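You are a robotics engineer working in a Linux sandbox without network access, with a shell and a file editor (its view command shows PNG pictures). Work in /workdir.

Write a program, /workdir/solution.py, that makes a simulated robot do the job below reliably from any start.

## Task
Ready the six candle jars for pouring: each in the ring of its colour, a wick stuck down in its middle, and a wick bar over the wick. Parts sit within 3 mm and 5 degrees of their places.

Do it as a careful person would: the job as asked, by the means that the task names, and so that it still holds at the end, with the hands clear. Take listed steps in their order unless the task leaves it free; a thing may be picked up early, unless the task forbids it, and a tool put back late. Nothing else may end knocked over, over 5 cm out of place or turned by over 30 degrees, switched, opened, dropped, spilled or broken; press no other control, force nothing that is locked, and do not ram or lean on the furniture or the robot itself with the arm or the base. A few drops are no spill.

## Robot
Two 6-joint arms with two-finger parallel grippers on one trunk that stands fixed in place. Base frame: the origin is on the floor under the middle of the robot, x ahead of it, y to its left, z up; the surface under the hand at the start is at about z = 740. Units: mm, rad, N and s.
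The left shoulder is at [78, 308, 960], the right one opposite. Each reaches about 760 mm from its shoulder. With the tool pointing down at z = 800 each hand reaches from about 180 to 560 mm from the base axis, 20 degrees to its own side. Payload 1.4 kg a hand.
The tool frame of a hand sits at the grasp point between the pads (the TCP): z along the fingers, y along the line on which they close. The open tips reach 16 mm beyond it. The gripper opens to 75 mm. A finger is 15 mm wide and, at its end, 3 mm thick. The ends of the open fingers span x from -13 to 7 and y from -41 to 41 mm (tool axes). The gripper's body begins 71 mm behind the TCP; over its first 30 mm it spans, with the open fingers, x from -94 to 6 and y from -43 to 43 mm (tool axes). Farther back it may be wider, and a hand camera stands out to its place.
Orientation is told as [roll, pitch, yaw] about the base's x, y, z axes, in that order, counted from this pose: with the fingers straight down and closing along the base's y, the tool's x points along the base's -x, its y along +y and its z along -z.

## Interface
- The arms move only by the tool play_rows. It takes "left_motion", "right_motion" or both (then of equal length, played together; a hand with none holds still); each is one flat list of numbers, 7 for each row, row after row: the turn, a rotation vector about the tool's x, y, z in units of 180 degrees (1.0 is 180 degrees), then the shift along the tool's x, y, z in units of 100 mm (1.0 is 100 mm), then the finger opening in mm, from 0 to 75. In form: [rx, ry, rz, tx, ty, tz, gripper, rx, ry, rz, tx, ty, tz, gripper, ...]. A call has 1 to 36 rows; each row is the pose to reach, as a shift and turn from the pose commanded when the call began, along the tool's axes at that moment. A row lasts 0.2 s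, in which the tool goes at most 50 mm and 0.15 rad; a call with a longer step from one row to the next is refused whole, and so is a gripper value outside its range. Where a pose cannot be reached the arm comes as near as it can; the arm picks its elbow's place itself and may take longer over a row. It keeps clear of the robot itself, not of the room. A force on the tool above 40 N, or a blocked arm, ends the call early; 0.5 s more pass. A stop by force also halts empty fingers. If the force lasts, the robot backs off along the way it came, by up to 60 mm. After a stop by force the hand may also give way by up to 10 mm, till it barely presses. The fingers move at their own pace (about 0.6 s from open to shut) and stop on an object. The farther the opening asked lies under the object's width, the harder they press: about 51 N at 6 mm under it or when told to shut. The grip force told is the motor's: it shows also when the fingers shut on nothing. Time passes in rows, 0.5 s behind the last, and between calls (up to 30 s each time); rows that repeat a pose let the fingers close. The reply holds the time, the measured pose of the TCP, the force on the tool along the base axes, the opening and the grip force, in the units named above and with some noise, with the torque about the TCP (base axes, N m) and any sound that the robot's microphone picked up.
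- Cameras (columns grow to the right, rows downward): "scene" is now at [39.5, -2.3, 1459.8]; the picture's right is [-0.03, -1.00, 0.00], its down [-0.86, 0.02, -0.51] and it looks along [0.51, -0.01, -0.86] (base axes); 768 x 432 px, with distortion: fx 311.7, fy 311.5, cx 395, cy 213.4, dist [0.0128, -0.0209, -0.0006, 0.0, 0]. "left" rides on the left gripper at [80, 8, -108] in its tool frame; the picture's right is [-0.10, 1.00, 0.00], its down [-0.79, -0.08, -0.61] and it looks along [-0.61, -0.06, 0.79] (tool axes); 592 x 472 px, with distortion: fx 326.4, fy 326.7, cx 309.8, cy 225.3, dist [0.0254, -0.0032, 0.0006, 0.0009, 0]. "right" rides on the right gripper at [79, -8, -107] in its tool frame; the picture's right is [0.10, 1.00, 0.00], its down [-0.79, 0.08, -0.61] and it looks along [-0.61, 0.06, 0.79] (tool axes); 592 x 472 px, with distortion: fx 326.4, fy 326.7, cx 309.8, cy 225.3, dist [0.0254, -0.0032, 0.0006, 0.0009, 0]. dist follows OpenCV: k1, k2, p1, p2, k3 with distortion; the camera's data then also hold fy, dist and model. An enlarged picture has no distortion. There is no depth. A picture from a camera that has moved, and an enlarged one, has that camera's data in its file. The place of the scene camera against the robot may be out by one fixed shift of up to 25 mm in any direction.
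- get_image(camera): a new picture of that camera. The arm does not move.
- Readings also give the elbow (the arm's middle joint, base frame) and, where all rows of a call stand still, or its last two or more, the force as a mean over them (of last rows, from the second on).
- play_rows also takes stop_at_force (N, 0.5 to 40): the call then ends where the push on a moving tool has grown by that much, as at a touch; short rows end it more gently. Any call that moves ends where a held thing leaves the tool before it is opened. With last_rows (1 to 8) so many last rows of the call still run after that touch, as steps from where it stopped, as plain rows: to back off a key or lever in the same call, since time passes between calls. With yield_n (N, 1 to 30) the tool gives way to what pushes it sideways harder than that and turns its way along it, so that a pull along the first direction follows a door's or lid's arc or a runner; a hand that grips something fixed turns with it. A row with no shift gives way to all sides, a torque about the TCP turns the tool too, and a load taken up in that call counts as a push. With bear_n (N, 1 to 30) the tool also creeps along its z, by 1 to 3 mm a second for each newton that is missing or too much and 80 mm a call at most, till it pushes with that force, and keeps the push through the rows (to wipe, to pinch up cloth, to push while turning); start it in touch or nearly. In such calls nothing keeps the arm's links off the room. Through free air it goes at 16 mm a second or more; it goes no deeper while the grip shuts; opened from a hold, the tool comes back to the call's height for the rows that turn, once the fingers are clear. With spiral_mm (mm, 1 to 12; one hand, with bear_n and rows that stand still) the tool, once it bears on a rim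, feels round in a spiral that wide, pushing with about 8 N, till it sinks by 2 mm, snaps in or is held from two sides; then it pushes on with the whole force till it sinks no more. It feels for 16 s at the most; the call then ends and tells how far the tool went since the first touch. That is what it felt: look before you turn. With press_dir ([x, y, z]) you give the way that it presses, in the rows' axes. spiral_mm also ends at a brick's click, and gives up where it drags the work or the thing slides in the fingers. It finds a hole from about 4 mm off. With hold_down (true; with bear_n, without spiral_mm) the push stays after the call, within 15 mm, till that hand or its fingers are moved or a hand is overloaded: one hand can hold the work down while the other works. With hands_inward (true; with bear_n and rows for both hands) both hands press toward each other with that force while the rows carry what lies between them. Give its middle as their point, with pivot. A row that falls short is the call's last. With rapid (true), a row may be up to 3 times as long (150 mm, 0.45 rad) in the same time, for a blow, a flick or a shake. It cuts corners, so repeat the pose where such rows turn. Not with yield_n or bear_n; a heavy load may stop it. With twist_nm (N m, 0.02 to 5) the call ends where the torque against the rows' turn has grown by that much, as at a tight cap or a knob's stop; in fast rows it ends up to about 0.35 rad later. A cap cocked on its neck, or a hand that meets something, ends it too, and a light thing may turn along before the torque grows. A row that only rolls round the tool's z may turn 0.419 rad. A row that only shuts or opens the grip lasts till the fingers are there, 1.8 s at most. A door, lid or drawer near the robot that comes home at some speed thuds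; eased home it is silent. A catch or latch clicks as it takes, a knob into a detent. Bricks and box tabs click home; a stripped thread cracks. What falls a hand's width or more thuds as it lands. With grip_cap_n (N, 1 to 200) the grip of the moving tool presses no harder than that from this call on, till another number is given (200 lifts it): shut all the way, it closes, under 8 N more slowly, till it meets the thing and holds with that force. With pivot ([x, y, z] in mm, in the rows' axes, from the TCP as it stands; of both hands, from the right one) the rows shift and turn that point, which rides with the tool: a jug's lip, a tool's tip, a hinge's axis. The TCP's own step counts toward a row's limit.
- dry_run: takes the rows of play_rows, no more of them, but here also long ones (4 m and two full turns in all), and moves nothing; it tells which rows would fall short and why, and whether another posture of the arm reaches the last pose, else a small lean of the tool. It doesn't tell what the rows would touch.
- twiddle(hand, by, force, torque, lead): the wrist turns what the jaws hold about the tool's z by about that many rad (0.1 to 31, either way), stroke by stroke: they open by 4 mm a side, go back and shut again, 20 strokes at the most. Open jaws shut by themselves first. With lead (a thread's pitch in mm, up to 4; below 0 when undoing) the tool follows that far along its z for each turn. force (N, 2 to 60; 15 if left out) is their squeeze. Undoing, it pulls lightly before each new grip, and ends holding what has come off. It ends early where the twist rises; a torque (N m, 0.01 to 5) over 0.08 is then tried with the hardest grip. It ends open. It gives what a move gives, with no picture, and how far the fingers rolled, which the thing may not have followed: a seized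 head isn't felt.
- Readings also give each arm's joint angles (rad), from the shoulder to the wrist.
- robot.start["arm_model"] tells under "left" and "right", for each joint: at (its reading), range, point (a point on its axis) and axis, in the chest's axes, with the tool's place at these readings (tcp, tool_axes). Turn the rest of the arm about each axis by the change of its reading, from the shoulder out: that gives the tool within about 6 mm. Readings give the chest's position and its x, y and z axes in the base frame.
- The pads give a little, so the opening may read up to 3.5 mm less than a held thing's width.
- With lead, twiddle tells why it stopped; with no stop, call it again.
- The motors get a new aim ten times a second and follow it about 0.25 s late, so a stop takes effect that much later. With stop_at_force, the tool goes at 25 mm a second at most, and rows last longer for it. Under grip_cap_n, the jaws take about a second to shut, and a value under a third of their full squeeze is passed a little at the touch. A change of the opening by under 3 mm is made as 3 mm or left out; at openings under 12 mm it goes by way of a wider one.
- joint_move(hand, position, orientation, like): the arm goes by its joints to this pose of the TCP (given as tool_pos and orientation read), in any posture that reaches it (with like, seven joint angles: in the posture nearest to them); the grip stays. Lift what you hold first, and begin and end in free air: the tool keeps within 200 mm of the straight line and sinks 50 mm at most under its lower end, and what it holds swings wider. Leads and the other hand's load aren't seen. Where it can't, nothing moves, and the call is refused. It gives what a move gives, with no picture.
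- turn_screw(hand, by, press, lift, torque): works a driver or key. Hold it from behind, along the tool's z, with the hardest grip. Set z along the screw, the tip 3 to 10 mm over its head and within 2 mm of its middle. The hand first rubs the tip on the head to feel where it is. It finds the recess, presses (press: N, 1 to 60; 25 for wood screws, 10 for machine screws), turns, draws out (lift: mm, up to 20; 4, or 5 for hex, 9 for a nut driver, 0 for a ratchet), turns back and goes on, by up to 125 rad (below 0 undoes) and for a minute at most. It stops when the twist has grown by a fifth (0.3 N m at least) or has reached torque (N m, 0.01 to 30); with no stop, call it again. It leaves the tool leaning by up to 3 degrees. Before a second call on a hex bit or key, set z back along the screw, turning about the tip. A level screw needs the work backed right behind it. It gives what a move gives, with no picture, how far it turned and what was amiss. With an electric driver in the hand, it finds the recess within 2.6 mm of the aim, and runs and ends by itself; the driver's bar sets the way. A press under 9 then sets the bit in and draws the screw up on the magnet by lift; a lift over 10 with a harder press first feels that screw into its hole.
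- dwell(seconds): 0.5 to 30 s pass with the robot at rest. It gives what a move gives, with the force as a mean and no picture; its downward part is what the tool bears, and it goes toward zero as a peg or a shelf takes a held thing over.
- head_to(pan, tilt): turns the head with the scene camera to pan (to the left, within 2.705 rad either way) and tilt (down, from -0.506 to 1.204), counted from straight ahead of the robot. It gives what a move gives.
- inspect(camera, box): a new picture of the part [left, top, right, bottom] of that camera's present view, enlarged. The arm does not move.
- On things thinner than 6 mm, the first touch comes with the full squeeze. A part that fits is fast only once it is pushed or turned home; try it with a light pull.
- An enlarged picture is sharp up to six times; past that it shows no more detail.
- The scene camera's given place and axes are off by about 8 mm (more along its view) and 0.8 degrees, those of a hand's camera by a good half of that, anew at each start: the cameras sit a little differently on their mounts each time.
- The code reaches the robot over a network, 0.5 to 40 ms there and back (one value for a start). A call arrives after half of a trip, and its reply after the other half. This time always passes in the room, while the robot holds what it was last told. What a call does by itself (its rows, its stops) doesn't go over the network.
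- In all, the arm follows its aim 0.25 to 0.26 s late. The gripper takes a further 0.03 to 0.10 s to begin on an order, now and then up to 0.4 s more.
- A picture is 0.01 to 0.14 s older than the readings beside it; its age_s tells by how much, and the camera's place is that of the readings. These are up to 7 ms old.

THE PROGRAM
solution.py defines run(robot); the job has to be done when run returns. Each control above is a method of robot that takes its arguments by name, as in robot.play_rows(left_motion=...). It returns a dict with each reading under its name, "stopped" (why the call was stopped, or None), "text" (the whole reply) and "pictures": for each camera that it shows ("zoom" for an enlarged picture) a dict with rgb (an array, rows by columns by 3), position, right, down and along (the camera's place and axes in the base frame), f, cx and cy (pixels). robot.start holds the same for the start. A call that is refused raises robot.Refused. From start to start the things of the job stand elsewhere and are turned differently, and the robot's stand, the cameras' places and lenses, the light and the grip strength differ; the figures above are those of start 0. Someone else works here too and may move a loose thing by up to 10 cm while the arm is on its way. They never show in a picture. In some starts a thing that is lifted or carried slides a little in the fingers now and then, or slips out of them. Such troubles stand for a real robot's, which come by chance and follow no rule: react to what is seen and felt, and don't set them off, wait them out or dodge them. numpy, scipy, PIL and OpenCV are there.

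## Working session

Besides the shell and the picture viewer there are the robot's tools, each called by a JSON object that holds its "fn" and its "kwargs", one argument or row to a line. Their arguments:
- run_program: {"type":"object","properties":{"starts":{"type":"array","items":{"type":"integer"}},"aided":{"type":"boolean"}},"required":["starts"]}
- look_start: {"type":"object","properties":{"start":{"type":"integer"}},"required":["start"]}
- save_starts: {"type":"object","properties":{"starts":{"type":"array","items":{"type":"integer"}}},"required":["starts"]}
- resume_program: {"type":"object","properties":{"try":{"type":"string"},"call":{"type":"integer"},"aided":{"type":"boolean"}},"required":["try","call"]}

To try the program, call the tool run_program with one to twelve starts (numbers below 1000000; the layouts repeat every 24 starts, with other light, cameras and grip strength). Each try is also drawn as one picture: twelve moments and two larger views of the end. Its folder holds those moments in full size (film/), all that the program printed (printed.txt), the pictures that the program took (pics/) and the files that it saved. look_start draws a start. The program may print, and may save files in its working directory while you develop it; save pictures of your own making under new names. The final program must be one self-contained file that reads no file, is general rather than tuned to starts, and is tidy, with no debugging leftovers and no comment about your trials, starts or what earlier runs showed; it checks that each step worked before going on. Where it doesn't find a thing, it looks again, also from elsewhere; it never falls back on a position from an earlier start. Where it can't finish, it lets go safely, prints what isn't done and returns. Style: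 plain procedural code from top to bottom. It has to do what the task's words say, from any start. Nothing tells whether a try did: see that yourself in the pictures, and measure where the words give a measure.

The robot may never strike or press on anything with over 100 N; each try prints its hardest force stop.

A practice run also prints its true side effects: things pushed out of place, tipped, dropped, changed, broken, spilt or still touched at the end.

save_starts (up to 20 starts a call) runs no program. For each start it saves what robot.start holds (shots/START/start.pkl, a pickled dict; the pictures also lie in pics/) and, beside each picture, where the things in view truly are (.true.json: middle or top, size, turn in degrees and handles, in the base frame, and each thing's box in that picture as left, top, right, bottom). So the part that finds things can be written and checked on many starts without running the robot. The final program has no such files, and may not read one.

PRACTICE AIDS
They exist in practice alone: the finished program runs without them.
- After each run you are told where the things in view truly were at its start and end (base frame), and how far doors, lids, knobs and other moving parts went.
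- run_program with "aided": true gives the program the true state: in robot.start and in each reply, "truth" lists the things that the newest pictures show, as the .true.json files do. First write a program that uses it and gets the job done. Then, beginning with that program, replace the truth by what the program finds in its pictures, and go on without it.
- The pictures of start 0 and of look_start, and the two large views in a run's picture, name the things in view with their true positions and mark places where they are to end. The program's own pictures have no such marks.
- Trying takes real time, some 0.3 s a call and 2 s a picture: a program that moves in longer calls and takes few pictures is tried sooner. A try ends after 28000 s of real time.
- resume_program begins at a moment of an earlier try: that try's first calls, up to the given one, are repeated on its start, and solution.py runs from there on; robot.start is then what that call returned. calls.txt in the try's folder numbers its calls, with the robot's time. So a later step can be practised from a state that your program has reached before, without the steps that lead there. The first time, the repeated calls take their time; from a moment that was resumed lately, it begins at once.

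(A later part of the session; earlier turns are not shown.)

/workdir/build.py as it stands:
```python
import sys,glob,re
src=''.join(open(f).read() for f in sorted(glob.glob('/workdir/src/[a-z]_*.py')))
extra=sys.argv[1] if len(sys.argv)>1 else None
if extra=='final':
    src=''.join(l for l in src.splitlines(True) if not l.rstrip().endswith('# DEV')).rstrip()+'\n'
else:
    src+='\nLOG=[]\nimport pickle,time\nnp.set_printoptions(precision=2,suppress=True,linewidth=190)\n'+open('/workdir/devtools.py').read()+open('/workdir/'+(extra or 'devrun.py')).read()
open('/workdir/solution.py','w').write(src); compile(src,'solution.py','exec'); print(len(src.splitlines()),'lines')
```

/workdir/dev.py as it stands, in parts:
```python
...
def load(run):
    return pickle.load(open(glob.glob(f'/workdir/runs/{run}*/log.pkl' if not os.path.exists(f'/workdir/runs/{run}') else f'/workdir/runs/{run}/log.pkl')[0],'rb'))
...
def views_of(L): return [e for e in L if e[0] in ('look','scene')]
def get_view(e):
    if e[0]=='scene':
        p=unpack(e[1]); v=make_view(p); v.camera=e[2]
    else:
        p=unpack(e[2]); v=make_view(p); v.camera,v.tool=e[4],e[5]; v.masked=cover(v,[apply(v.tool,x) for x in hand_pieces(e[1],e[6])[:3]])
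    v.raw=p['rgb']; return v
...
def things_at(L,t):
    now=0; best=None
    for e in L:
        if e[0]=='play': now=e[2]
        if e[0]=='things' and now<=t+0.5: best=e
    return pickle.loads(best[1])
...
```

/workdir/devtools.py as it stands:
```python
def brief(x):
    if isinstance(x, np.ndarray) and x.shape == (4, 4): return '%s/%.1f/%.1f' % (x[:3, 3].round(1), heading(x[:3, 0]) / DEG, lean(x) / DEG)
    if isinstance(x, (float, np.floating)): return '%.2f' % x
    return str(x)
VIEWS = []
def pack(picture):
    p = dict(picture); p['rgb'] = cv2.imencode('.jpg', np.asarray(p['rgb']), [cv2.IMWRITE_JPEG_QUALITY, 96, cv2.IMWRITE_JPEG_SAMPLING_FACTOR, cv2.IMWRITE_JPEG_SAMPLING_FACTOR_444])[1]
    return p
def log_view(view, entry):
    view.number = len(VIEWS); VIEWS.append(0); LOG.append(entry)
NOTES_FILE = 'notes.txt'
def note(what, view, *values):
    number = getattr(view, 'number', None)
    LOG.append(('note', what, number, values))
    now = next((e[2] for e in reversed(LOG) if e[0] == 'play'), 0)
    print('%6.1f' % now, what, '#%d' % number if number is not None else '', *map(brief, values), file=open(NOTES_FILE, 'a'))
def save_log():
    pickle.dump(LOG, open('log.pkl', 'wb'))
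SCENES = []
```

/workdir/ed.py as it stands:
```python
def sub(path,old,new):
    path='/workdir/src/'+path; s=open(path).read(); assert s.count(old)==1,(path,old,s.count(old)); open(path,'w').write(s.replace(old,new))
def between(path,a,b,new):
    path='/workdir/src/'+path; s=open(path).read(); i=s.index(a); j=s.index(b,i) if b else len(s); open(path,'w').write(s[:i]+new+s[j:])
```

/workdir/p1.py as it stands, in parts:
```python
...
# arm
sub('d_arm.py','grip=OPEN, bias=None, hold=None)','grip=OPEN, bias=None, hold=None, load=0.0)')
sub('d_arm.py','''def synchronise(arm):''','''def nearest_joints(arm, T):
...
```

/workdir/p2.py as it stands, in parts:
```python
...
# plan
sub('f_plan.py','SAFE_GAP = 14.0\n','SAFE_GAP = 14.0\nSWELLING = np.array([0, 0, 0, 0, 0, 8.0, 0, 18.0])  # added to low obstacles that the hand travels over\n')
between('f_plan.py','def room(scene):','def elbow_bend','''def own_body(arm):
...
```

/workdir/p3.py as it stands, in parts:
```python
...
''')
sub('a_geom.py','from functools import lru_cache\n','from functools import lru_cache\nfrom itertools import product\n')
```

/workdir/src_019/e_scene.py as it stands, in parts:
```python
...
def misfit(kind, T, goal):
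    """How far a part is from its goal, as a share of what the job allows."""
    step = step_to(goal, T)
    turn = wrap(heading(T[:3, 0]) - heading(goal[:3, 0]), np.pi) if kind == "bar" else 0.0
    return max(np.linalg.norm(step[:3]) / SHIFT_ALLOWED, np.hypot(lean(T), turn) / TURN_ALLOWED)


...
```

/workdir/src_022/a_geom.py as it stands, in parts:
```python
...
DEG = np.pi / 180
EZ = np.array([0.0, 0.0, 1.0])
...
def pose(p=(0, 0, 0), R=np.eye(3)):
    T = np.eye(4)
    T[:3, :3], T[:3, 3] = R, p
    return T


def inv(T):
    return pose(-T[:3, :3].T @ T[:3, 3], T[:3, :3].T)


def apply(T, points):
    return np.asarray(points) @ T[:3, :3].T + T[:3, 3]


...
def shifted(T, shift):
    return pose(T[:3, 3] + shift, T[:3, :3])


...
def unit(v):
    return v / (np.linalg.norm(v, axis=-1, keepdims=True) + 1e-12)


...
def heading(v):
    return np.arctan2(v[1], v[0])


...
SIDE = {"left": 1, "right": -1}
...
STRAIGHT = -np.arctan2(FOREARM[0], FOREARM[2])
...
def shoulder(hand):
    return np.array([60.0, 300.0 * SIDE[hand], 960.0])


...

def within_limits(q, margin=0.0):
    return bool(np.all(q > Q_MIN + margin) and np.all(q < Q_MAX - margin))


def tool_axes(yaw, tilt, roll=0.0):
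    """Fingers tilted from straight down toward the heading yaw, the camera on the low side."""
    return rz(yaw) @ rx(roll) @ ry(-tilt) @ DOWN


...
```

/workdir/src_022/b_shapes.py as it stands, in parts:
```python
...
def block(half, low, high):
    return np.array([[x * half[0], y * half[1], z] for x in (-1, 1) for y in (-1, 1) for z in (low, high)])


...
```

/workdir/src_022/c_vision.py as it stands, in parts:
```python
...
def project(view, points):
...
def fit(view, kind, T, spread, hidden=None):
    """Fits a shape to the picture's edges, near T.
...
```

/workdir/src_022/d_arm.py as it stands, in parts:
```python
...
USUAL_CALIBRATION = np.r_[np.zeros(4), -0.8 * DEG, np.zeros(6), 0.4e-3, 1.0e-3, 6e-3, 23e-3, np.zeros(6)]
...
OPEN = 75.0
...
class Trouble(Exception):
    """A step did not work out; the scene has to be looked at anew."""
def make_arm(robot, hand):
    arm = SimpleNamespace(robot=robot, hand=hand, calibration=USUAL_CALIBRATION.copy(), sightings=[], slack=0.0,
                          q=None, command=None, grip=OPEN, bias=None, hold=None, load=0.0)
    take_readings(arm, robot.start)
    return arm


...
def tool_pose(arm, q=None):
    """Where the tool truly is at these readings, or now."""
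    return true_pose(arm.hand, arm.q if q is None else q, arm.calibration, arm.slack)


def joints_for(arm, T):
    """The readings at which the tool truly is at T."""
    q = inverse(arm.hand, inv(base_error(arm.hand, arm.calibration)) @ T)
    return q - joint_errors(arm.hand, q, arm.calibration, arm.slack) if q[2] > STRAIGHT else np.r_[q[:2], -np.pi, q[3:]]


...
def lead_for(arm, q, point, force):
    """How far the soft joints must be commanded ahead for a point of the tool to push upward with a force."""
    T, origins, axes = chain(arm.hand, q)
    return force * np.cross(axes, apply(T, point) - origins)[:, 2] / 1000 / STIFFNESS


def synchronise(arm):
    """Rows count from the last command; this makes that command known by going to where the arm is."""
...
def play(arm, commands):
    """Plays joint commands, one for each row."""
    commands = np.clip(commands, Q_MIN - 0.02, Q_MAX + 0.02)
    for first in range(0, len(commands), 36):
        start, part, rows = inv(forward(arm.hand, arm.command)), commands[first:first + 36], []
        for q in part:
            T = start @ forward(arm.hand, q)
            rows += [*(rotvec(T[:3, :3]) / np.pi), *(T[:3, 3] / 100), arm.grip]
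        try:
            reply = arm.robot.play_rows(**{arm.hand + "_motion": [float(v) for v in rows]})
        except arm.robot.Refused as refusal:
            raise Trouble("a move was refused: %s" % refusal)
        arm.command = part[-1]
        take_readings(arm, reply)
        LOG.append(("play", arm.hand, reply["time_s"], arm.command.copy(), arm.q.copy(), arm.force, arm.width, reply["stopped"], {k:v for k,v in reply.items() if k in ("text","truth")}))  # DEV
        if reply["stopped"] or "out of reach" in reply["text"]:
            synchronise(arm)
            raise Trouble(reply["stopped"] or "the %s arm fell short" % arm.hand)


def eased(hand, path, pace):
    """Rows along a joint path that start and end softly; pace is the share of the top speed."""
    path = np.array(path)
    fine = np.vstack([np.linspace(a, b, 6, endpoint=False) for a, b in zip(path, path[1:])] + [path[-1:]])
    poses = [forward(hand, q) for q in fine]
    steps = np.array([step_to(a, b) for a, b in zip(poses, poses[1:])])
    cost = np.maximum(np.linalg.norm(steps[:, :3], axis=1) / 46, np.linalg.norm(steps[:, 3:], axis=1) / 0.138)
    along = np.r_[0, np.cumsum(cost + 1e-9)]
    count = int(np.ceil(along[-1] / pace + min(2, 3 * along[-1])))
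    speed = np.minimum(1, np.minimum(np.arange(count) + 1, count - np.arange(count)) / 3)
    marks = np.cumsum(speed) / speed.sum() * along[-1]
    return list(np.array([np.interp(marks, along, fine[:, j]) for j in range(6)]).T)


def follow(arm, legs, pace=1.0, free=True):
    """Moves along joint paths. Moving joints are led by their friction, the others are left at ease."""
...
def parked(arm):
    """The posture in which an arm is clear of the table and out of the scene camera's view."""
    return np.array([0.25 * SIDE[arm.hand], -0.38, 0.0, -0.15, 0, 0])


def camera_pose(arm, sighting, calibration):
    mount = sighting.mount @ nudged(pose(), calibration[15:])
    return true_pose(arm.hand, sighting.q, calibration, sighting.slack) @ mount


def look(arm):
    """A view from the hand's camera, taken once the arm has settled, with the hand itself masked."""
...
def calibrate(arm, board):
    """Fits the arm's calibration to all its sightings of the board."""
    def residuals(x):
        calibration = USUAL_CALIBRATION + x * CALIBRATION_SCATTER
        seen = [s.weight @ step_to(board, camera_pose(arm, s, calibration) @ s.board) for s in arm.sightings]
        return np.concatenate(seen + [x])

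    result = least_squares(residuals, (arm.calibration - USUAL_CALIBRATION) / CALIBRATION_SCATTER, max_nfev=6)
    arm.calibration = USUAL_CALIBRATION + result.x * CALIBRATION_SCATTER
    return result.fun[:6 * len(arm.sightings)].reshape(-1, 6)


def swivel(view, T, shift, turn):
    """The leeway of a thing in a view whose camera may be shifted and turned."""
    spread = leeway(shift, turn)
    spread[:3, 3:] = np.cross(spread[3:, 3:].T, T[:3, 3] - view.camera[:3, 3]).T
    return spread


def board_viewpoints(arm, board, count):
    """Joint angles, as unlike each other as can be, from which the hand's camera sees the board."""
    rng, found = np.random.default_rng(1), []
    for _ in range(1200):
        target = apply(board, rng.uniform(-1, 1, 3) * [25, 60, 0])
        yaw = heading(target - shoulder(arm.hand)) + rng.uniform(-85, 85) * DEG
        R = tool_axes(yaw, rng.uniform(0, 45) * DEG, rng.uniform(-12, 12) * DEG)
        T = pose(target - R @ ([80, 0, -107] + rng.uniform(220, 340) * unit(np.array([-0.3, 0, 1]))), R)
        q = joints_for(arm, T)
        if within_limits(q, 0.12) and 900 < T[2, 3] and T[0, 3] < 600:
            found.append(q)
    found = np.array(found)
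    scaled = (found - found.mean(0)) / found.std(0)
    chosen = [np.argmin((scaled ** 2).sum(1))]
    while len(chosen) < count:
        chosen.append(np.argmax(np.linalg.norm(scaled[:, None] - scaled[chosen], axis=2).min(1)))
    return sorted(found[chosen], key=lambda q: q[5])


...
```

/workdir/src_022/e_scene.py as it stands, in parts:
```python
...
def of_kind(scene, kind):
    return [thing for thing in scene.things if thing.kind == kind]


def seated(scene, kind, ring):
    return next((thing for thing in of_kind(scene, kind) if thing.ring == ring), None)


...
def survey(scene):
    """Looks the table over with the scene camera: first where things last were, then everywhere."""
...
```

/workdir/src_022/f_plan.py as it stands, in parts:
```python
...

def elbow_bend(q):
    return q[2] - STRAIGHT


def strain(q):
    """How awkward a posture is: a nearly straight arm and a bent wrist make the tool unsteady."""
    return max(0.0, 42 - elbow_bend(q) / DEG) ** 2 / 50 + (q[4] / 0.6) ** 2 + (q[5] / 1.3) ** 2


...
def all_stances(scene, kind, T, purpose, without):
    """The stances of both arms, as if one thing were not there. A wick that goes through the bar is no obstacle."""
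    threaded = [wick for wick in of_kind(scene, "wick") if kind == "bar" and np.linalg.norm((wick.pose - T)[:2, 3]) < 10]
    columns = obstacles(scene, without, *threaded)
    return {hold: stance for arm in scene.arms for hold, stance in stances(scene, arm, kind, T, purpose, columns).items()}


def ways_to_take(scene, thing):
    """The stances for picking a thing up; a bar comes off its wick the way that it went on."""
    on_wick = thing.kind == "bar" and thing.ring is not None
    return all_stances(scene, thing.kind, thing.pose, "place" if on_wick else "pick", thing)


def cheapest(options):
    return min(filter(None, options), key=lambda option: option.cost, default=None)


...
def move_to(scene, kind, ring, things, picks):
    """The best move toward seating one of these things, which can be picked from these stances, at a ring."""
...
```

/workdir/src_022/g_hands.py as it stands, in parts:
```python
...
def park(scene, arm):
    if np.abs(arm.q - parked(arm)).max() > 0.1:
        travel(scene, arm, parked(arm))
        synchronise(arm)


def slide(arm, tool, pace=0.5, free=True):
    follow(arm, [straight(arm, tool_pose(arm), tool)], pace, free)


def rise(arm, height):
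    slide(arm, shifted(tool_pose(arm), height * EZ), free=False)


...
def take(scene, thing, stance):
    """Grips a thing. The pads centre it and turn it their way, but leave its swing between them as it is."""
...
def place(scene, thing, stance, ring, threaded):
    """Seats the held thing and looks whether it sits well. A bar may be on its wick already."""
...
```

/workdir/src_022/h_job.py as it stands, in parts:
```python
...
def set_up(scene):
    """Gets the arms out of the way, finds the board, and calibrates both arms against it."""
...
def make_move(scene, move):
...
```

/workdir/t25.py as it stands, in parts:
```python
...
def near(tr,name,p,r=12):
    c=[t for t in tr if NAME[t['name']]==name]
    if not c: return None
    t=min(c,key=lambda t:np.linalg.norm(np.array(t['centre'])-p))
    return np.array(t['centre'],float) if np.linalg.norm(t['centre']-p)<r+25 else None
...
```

```bash
cd /workdir; cat t31.py; cat dev.py; cat ed.py
```

```text
from dev import *
run,hand=sys.argv[1:3]
L=load(run); th,board,cards,poster,cals=things_at(L,100)
V=[e for e in views_of(L) if e[0]=='look' and e[1]==hand][:10]
arm=SimpleNamespace(hand=hand,calibration=USUAL_CALIBRATION.copy(),sightings=[])
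for e in V:
    view=get_view(e); view.sighting=SimpleNamespace(**e[3]); view.camera=camera_pose(arm,view.sighting,arm.calibration)
    seen=fit(view,'board',board,swivel(view,board,8.0,(3 if len(arm.sightings)<2 else 1.5)*DEG))
    ok=seen.count>130 and seen.support>0.75
    cam=board@inv(seen.pose)@view.camera; nominal=camera_pose(arm,view.sighting,USUAL_CALIBRATION); d=step_to(nominal,cam)
    print(view.sighting.q.round(2),seen.count,'%.2f'%seen.support,'cam-nominal',d[:3].round(0),(d[3:]/DEG).round(1),'mount',view.sighting.mount[:3,3].round(1))
    if ok:
        scatter=np.linalg.inv(seen.information)+np.diag([0.3]*3+[0.05*DEG]*3)**2
        view.sighting.board=inv(view.camera)@seen.pose; view.sighting.weight=np.linalg.inv(np.linalg.cholesky(scatter)); arm.sightings.append(view.sighting); r=calibrate(arm,board)
print(r.round(1)); print(((arm.calibration-USUAL_CALIBRATION)/CALIBRATION_SCATTER).round(1)); print(((cals[hand=='right']-USUAL_CALIBRATION)/CALIBRATION_SCATTER).round(1))
import glob,json,pickle,time,sys,os
def source(): return ''.join(open(f).read() for f in sorted(glob.glob('/workdir/src/[a-z]_*.py')))
exec(compile(source(),'sol','exec'))
np.set_printoptions(precision=2,suppress=True,linewidth=190)
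def loadpic(path):
    p=json.load(open(path+'.json')); p['rgb']=cv2.imread(path+'.png')[:,:,::-1].copy(); return p
def draw(view,items,scale=2,crop=None,raw=None):
    im=(view.rgb if raw is None else raw).clip(0,255).astype(np.uint8)[:,:,::-1].copy()
    im[view.masked>0]=im[view.masked>0]//2+np.uint8([60,0,0])
    im=cv2.resize(im,None,fx=scale,fy=scale,interpolation=cv2.INTER_CUBIC); allp=[]
    for it in items:
        kind,T=it[:2]; hid=view.masked if len(it)<3 or it[2] is None else view.masked|it[2]
        l,t=visible_outline(view,kind,T,hid)
        if not len(l): continue
        px,n=image_outline(view,apply(T,l),t@T[:3,:3].T); o=edge_offsets(view,px,n,1.5); allp.append(px)
        for p,k in zip((px+.5)*scale-.5,o): cv2.circle(im,tuple(int(v*16) for v in p),20,(0,255,0) if abs(k)<1 else (0,0,255),-1,cv2.LINE_AA,4)
    if crop and allp:
        a=np.vstack(allp); lo=np.maximum(0,(a.min(0)-crop)*scale).astype(int); hi=((a.max(0)+crop)*scale).astype(int); im=im[lo[1]:hi[1],lo[0]:hi[0]]
    return im
def sheet(ims,out,cols,w,h=None):
    h=h or int(w*.8); cells=[]
    for im in ims:
        lab=None
        if isinstance(im,tuple): im,lab=im
        s=min(w/im.shape[1],h/im.shape[0]); m=cv2.resize(im,None,fx=s,fy=s,interpolation=cv2.INTER_AREA)[:h,:w]
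        c=np.zeros((h,w,3),np.uint8); c[:m.shape[0],:m.shape[1]]=m
        if lab: cv2.putText(c,lab,(3,14),0,.5,(0,0,0),3); cv2.putText(c,lab,(3,14),0,.5,(0,255,255),1)
        cells.append(c)
    while len(cells)%cols: cells.append(np.zeros((h,w,3),np.uint8))
    cv2.imwrite(out,np.vstack([np.hstack(cells[i:i+cols]) for i in range(0,len(cells),cols)]))
LOG=[]
def truth(start):
    T={}
    for k in (start%24,start%24+24):
        for f in glob.glob(f'/workdir/shots/{k}/pics/*.true.json'):
            for t in json.load(open(f))['things']: T[(t['name'],tuple(t['centre']))]=t
    return list(T.values())

exec(open('/workdir/devtools.py').read())
NOTES_FILE='/dev/null'
def load(run):
    return pickle.load(open(glob.glob(f'/workdir/runs/{run}*/log.pkl' if not os.path.exists(f'/workdir/runs/{run}') else f'/workdir/runs/{run}/log.pkl')[0],'rb'))
def unpack(p):
    return dict(p,rgb=cv2.imdecode(p['rgb'],1))
def views_of(L): return [e for e in L if e[0] in ('look','scene')]
def get_view(e):
    if e[0]=='scene':
        p=unpack(e[1]); v=make_view(p); v.camera=e[2]
    else:
        p=unpack(e[2]); v=make_view(p); v.camera,v.tool=e[4],e[5]; v.masked=cover(v,[apply(v.tool,x) for x in hand_pieces(e[1],e[6])[:3]])
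    v.raw=p['rgb']; return v
def pictures(L,ids,crop=None,scale=2,marks=True):
    V=views_of(L); ims=[]
    for i in ids:
        v=get_view(V[i]); items=[(e[3][0],e[3][2]) for e in L if e[0]=='note' and e[2]==i and len(e[3])>2 and np.shape(e[3][2])==(4,4) and isinstance(e[3][0],str)]
        if not marks: v.masked[:]=0; items=[]
        im=draw(v,items,scale,crop,raw=v.raw); ims.append((im[::-1,::-1] if V[i][0]=='look' else im,str(i)))
    return ims
def show(run,ids,cols=3,w=520,h=None,crop=None,out='v/a.png',**k):
    sheet(pictures(load(run),ids,crop,**k),out,cols,w,h)

def things_at(L,t):
    now=0; best=None
    for e in L:
        if e[0]=='play': now=e[2]
        if e[0]=='things' and now<=t+0.5: best=e
    return pickle.loads(best[1])
def scene_at(L,t):
    th,board,cards,poster,cals=things_at(L,t)
    arms=[SimpleNamespace(hand=h,calibration=c,slack=0.0,q=None,grip=75.0,hold=None) for h,c in zip(SIDE,cals)]
    for a in arms: a.q=parked(a)
    return SimpleNamespace(things=th,board=board,cards=cards,poster=poster,arms=arms,setbacks=[],misses=[],tries=Counter())
def list_things(L,t,kind=None):
    for x in things_at(L,t)[0]:
        if kind in (None,x.kind): print(x.kind,brief(x.pose),x.ring,x.good,'m%.1f s%.2f'%(x.merit,getattr(x,'support',0)))
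def truth_track(L,name,near,r=150):
    now=0; last=None
    for e in L:
        if e[0]=='play': now=e[2]
        if e[0]=='look' and e[7]:
            for t in e[7]:
                if name in t['name'] and t.get('tilt',0)>3: print(now,t['centre'],t['tilt'])
def sub(path,old,new):
    path='/workdir/src/'+path; s=open(path).read(); assert s.count(old)==1,(path,old,s.count(old)); open(path,'w').write(s.replace(old,new))
def between(path,a,b,new):
    path='/workdir/src/'+path; s=open(path).read(); i=s.index(a); j=s.index(b,i) if b else len(s); open(path,'w').write(s[:i]+new+s[j:])
```

```bash
cd /workdir; cat > t45.py <<'E'
from dev import *
cv2.setNumThreads(1)
for run in sys.argv[1:]:
  L=load(run); th,board,cards,poster,cals=things_at(L,100)
  for hand in SIDE:
    V=[e for e in views_of(L) if e[0]=='look' and e[1]==hand][:10]
    arm=SimpleNamespace(hand=hand,calibration=USUAL_CALIBRATION.copy(),sightings=[]); b=[]
    for e in V:
        view=get_view(e); view.sighting=SimpleNamespace(**e[3]); view.camera=camera_pose(arm,view.sighting,arm.calibration)
        seen=fit(view,'board',board,swivel(view,board,8.0,(3 if len(arm.sightings)<2 else 1.5)*DEG))
        if seen.count>130 and seen.support>0.75:
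            scatter=np.linalg.inv(seen.information)+np.diag([0.3]*3+[0.05*DEG]*3)**2
            view.sighting.board=inv(view.camera)@seen.pose; view.sighting.weight=np.linalg.inv(np.linalg.cholesky(scatter)); arm.sightings.append(view.sighting); r=calibrate(arm,board); b.append(int((view.sighting.q[2]-STRAIGHT)/DEG))
    print(run,hand,np.sqrt((r**2).mean(1)).round(1),b)
E
(python3 t45.py 022_start16 022_start2 022_start5 > /tmp/a.txt &  python3 t45.py 022_start7 022_start19 026_start11 > /tmp/b.txt; wait; cat /tmp/a.txt /tmp/b.txt)
```

```text
022_start16 left [ 6.4 10.  13.  21.7 25.9 20.7 12.5 18.1 21.7] [43, 49, 75, 22, 109, 92, 55, 91, 49]
022_start16 right [0.7 0.4 0.2 0.4 0.4 0.5 0.4 0.4 0.3] [23, 74, 98, 53, 80, 102, 19, 66, 41]
022_start2 left [0.6 0.6 0.3 0.7 0.8 0.8 0.8 0.6 0.9 0.6] [69, 22, 124, 88, 105, 63, 29, 100, 45, 65]
022_start2 right [0.8 0.4 0.5 0.3 0.4 0.6 0.7 0.3 0.5 0.4] [23, 67, 87, 48, 72, 17, 95, 33, 64, 14]
022_start5 left [0.5 0.4 0.4 0.8 0.4 0.5 0.7 0.6 0.3 0.6] [41, 28, 86, 119, 63, 95, 21, 99, 73, 50]
022_start5 right [1.3 0.8 2.  1.  1.6 0.7 0.6 1.1 0.2 0.6] [19, 60, 13, 89, 52, 76, 97, 25, 67, 21]
022_start7 left [1.2 1.1 0.7 0.6 0.6 1.2 0.6 0.6 0.5 0.9] [21, 29, 53, 94, 49, 13, 78, 85, 52, 39]
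022_start7 right [2.8 1.3 0.9 2.9 0.3 1.2 2.3 1.7 2.3] [22, 74, 112, 57, 89, 61, 95, 41, 28]
022_start19 left [0.4 0.5 0.4 0.6 0.7 0.6 0.3 0.9 0.4 0.6] [31, 29, 82, 115, 55, 90, 96, 67, 29, 43]
022_start19 right [0.7 0.7 0.9 1.3 0.7 0.4 0.4 0.4 1.1 0.7] [23, 74, 102, 59, 23, 83, 107, 37, 72, 33]Traceback (most recent call last):
  File "/workdir/t45.py", line 4, in <module>
    L=load(run); th,board,cards,poster,cals=things_at(L,100)
                                            ~~~~~~~~~^^^^^^^
  File "/workdir/dev.py", line 67, in things_at
    return pickle.loads(best[1])
                        ~~~~^^^
TypeError: 'NoneType' object is not subscriptable
```

```bash
cd /workdir; cat > /tmp/e1.py <<'E'
import sys; sys.path.insert(0,'/workdir')
from ed import *
sub('f_plan.py','''def elbow_bend(q):
    return q[2] - STRAIGHT


''','')
sub('a_geom.py','''def within_limits(''','''def elbow_bend(q):
    return q[..., 2] - STRAIGHT


def within_limits(''')
sub('f_plan.py','''    return max(0.0, 42 - elbow_bend(q) / DEG) ** 2 / 50 + (q[4] / 0.6) ** 2 + (q[5] / 1.3) ** 2''',
'''    bend = elbow_bend(q) / DEG
    return max(0.0, 42 - bend) ** 2 / 50 + max(0.0, 30 - bend) ** 2 / 25 + (q[4] / 0.6) ** 2 + (q[5] / 1.3) ** 2''')
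sub('d_arm.py','''    """Rows along a joint path that start and end softly; pace is the share of the top speed."""''',
'''    """Rows along a joint path that start and end softly; pace is the share of the top speed.

    A nearly straight elbow is moved slowly, or else the arm is not where it is read to be for a while.
    """''')
sub('d_arm.py','''    along = np.r_[0, np.cumsum(cost + 1e-9)]
    count = int(np.ceil(along[-1] / pace + min(2, 3 * along[-1])))''',
'''    cost = np.maximum(cost, pace * np.abs(np.diff(12 / np.maximum(elbow_bend(fine), 0.15))))
    along = np.r_[0, np.cumsum(cost + 1e-9)]
    count = int(np.ceil(along[-1] / pace + min(2, 3 * along[-1])))''')
sub('d_arm.py','''        if reply["stopped"] or "out of reach" in reply["text"]:''','''        if reply["stopped"] or "out of reach" in reply["text"] and np.abs(arm.command - arm.q).max() > 0.25:''')
sub('d_arm.py','''    """Fits the arm's calibration to all its sightings of the board."""''','''    """Fits the arm's calibration to all its sightings of the board, and gives each one's misfit."""''')
sub('d_arm.py','''    return result.fun[:6 * len(arm.sightings)].reshape(-1, 6)''','''    return np.sqrt(np.mean(result.fun[:6 * len(arm.sightings)].reshape(-1, 6) ** 2, axis=1))''')
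between('d_arm.py','def board_viewpoints(',None,'''def board_viewpoints(arm, board, count, seed):
    """Joint angles, as unlike each other as can be, from which the hand's camera sees the board."""
    rng, found = np.random.default_rng(seed), []
    for _ in range(1500):
        target = apply(board, rng.uniform(-1, 1, 3) * [25, 60, 0])
        yaw = heading(target - shoulder(arm.hand)) + rng.uniform(-85, 85) * DEG
        R = tool_axes(yaw, rng.uniform(0, 50) * DEG, rng.uniform(-12, 12) * DEG)
        T = pose(target - R @ ([80, 0, -107] + rng.uniform(220, 340) * unit(np.array([-0.3, 0, 1]))), R)
        q = joints_for(arm, T)
        if within_limits(q, 0.12) and elbow_bend(q) > 42 * DEG and 900 < T[2, 3] and T[0, 3] < 600:
            found.append(q)
    found = np.array(found)
    scaled = (found - found.mean(0)) / found.std(0)
    chosen = [np.argmin((scaled ** 2).sum(1))]
    while len(chosen) < count:
        chosen.append(np.argmax(np.linalg.norm(scaled[:, None] - scaled[chosen], axis=2).min(1)))
    return sorted(found[chosen], key=lambda q: q[5])


def sight_board(arm, board):
    """Adds what the hand's camera sees of the board to the arm's calibration."""
    view = look(arm)
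    seen = fit(view, "board", board, swivel(view, board, 8.0, (3 if len(arm.sightings) < 2 else 1.5) * DEG))
    if seen.count > 130 and seen.support > 0.75:
        scatter = np.linalg.inv(seen.information) + np.diag([0.3] * 3 + [0.05 * DEG] * 3) ** 2
        view.sighting.board = inv(view.camera) @ seen.pose
        view.sighting.weight = np.linalg.inv(np.linalg.cholesky(scatter))
        arm.sightings.append(view.sighting)
        calibrate(arm, board)


def calibrate_arm(arm, board):
    """Views the board from many sides, till enough of the sightings agree with each other."""
    for seed in (1, 2, 3):
        for q in board_viewpoints(arm, board, 10, seed):
            follow(arm, [[q]])
            sight_board(arm, board)
        follow(arm, [[parked(arm)]])
        while arm.sightings and calibrate(arm, board).max() > 2.0:
            del arm.sightings[calibrate(arm, board).argmax()]
        note("calibrated", None, arm.hand, calibrate(arm, board))  # DEV
        if len(arm.sightings) >= 7:
            return
    raise Trouble("the %s hand's camera does not make out the board" % arm.hand)
''')
E
python3 /tmp/e1.py; grep -h "reach" runs/0[23]*/printed.txt | sort | uniq -c | sort -rn | head; python3 - <<'E'
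import pickle,glob
for f in sorted(glob.glob('/workdir/runs/0[234]*/log.pkl')):
    try: L=pickle.load(open(f,'rb'))
    except Exception as e: continue
    for e in L:
        if e[0]=='play' and 'reach' in e[8]['text']:
            print(f[14:26],e[2],(e[3]-e[4]).round(2),e[3].round(2),[l for l in e[8]['text'].splitlines() if 'reach' in l])
E
```

```text
      1 left hand would fall short: row 22, 23, 24, 25, 26, 27, 28, 29, 30, 31, 32, 33, 34, 35 (row 22: the arm would meet the robot's body; short by 9.0 mm and 0.0 rad; no clear posture reaches the last pose from here)
      1 left hand would fall short: row 1, 2, 3, 4, 5, 28, 29, 30, 31, 32, 33, 34, 35 (row 1: the arm can't take that pose from this posture; short by 42.0 mm and 0.035 rad; no clear posture reaches the last pose from here)
020_start27/ 141.3 [ 0.    0.09  0.02 -0.11 -0.01 -0.01] [ 0.11  0.05  1.2  -1.79 -0.    0.06] ["left hand out of reach, approached as far as the arm can: row 3 (row 3: the arm would meet the robot's body; short by 8.0 mm and 0.0 rad)"]
022_start6/l 397.0 [0.   0.02 0.01 0.03 0.   0.  ] [ 0.41  1.   -0.48 -1.18  0.    0.01] ["right hand out of reach, approached as far as the arm can: row 1 (row 1: the arm can't take that pose from this posture; short by 0.0 mm and 0.052 rad)"]
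```

```bash
cd /workdir; python3 - <<'E'
from ed import *
sub('d_arm.py','''        if reply["stopped"] or "out of reach" in reply["text"] and np.abs(arm.command - arm.q).max() > 0.25:
            synchronise(arm)
            raise Trouble(reply["stopped"] or "the %s arm fell short" % arm.hand)''','''        if reply["stopped"] or "out of reach" in reply["text"]:
            synchronise(arm)
            if reply["stopped"] or np.abs(commands[-1] - arm.q).max() > 0.08:
                raise Trouble(reply["stopped"] or "the %s arm fell short" % arm.hand)''')
E
cat > exp18.py <<'E'
def peek(scene, near):
    pixels = project(scene.overview, block((45, 45), -20, 100) + near)
    box = [int(v) for v in (*pixels.min(0), *pixels.max(0))]
    tr = scene.robot.inspect(camera="scene", box=box).get("truth") or []
    d = {t['name'][-4:].strip(): t for t in tr if np.linalg.norm(np.array(t['centre'][:2]) - near[:2]) < 45 and t['centre'][2] > 775}
    if 'jar' in d and 'wick' in d: return '%s t%d/%d' % (np.subtract(d['wick']['centre'], d['jar']['centre']).astype(int), d['wick']['tilt'], d['jar']['tilt'])
    return str(list(d))
SAID=['']
def variant(force, how):
    def press(arm, point, _):
        pushing, felt = arm.q + arm.bias, 0.0; z0=apply(tool_pose(arm),point); at=lambda:(apply(tool_pose(arm),point)-z0).round().astype(int)
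        for _ in range(3):
            pushing = pushing + lead_for(arm, arm.q, point, felt - force)
            play(arm, list(np.linspace(arm.command, pushing, 7)[1:]) + [pushing] * 5)
            felt = max(0.0, arm.force[2])
            if felt > 0.85 * force: break
        f1=arm.force.round().astype(int); z1=at(); rest=arm.q+arm.bias
        ease={'A':0.85,'B':0.5,'C':0.0}[how]
        if ease: play(arm, np.linspace(pushing, pushing + ease * (rest - pushing), 5)[1:])
        f2=arm.force.round().astype(int)
        arm.grip=16.0; end=pushing+0.95*(rest-pushing)
        count=int(np.ceil(np.abs(np.r_[end-arm.command,(end-arm.command)[1:4].sum()]).max()/0.11))
        play(arm,list(np.linspace(arm.command,end,count+1)[1:])+[end])
        SAID[0]='%s f%s%s d%s%s'%(arm.hand[0],f1,f2,z1,at())
        return True
    return press
def run(robot):
    global press
    cv2.setNumThreads(1)
    scene = SimpleNamespace(robot=robot, arms=[make_arm(robot, hand) for hand in SIDE], things=[], cards=[], setbacks=[], misses=[], tries=Counter())
    set_up(scene); rng=np.random.default_rng(int(abs(robot.start["left_tool_pos"][0]) * 10)); first=rng.integers(3)
    def parkall():
        for arm in scene.arms: park(scene, arm)
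    for k,(ring, force) in enumerate(zip((0, 2, 3, 5), rng.permutation([9,13,17,22]))):
      try:
        how='ABC'[(first+k)%3]; press=variant(force,how); SAID[0]='?'
        for kind in ('jar', 'wick'):
            for _ in range(3):
                parkall(); survey(scene)
                if seated(scene, kind, ring): break
                things = [t for t in of_kind(scene, kind) if t.ring is None]
                make_move(scene, move_to(scene, kind, ring, things, [ways_to_take(scene, t) for t in things]))
                if seated(scene, kind, ring): break
        parkall(); jar, wick = seated(scene, 'jar', ring), seated(scene, 'wick', ring); at = jar.pose[:3, 3].copy(); before=peek(scene, at)
        scene.things = [t for t in scene.things if t is not wick]
        stance = cheapest(all_stances(scene, 'jar', jar.pose, 'place', jar).values()); stance.opening = OPEN; arm = stance.arm
        take(scene, jar, stance); rise(arm, 60)
        slide(arm, shifted(tool_pose(arm), 60 * EZ + 60 * unit((shoulder(arm.hand) - at) * [1, 1, 0])))
        q = arm.q.copy(); q2 = q.copy(); q2[4] = 1.25 * (1 if q[4] <= 0 else -1) * 1.0
        follow(arm, [[q2]], 0.5); follow(arm, [[q]], 0.5)
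        place(scene, jar, stance, ring, False); parkall(); print(force,how,'r%d'%ring,SAID[0],before,'->', peek(scene, at))
        jar.good = True; wick.good = True; wick.looks=9; scene.things.append(wick)
      except Exception as e:
        print(force,how,ring,SAID[0],'ERR',repr(e)[:80])
        for arm in scene.arms:
            if arm.hold is not None: save_log(); return
    save_log()
E
python3 build.py exp18.py
```

```text
1955 lines
```

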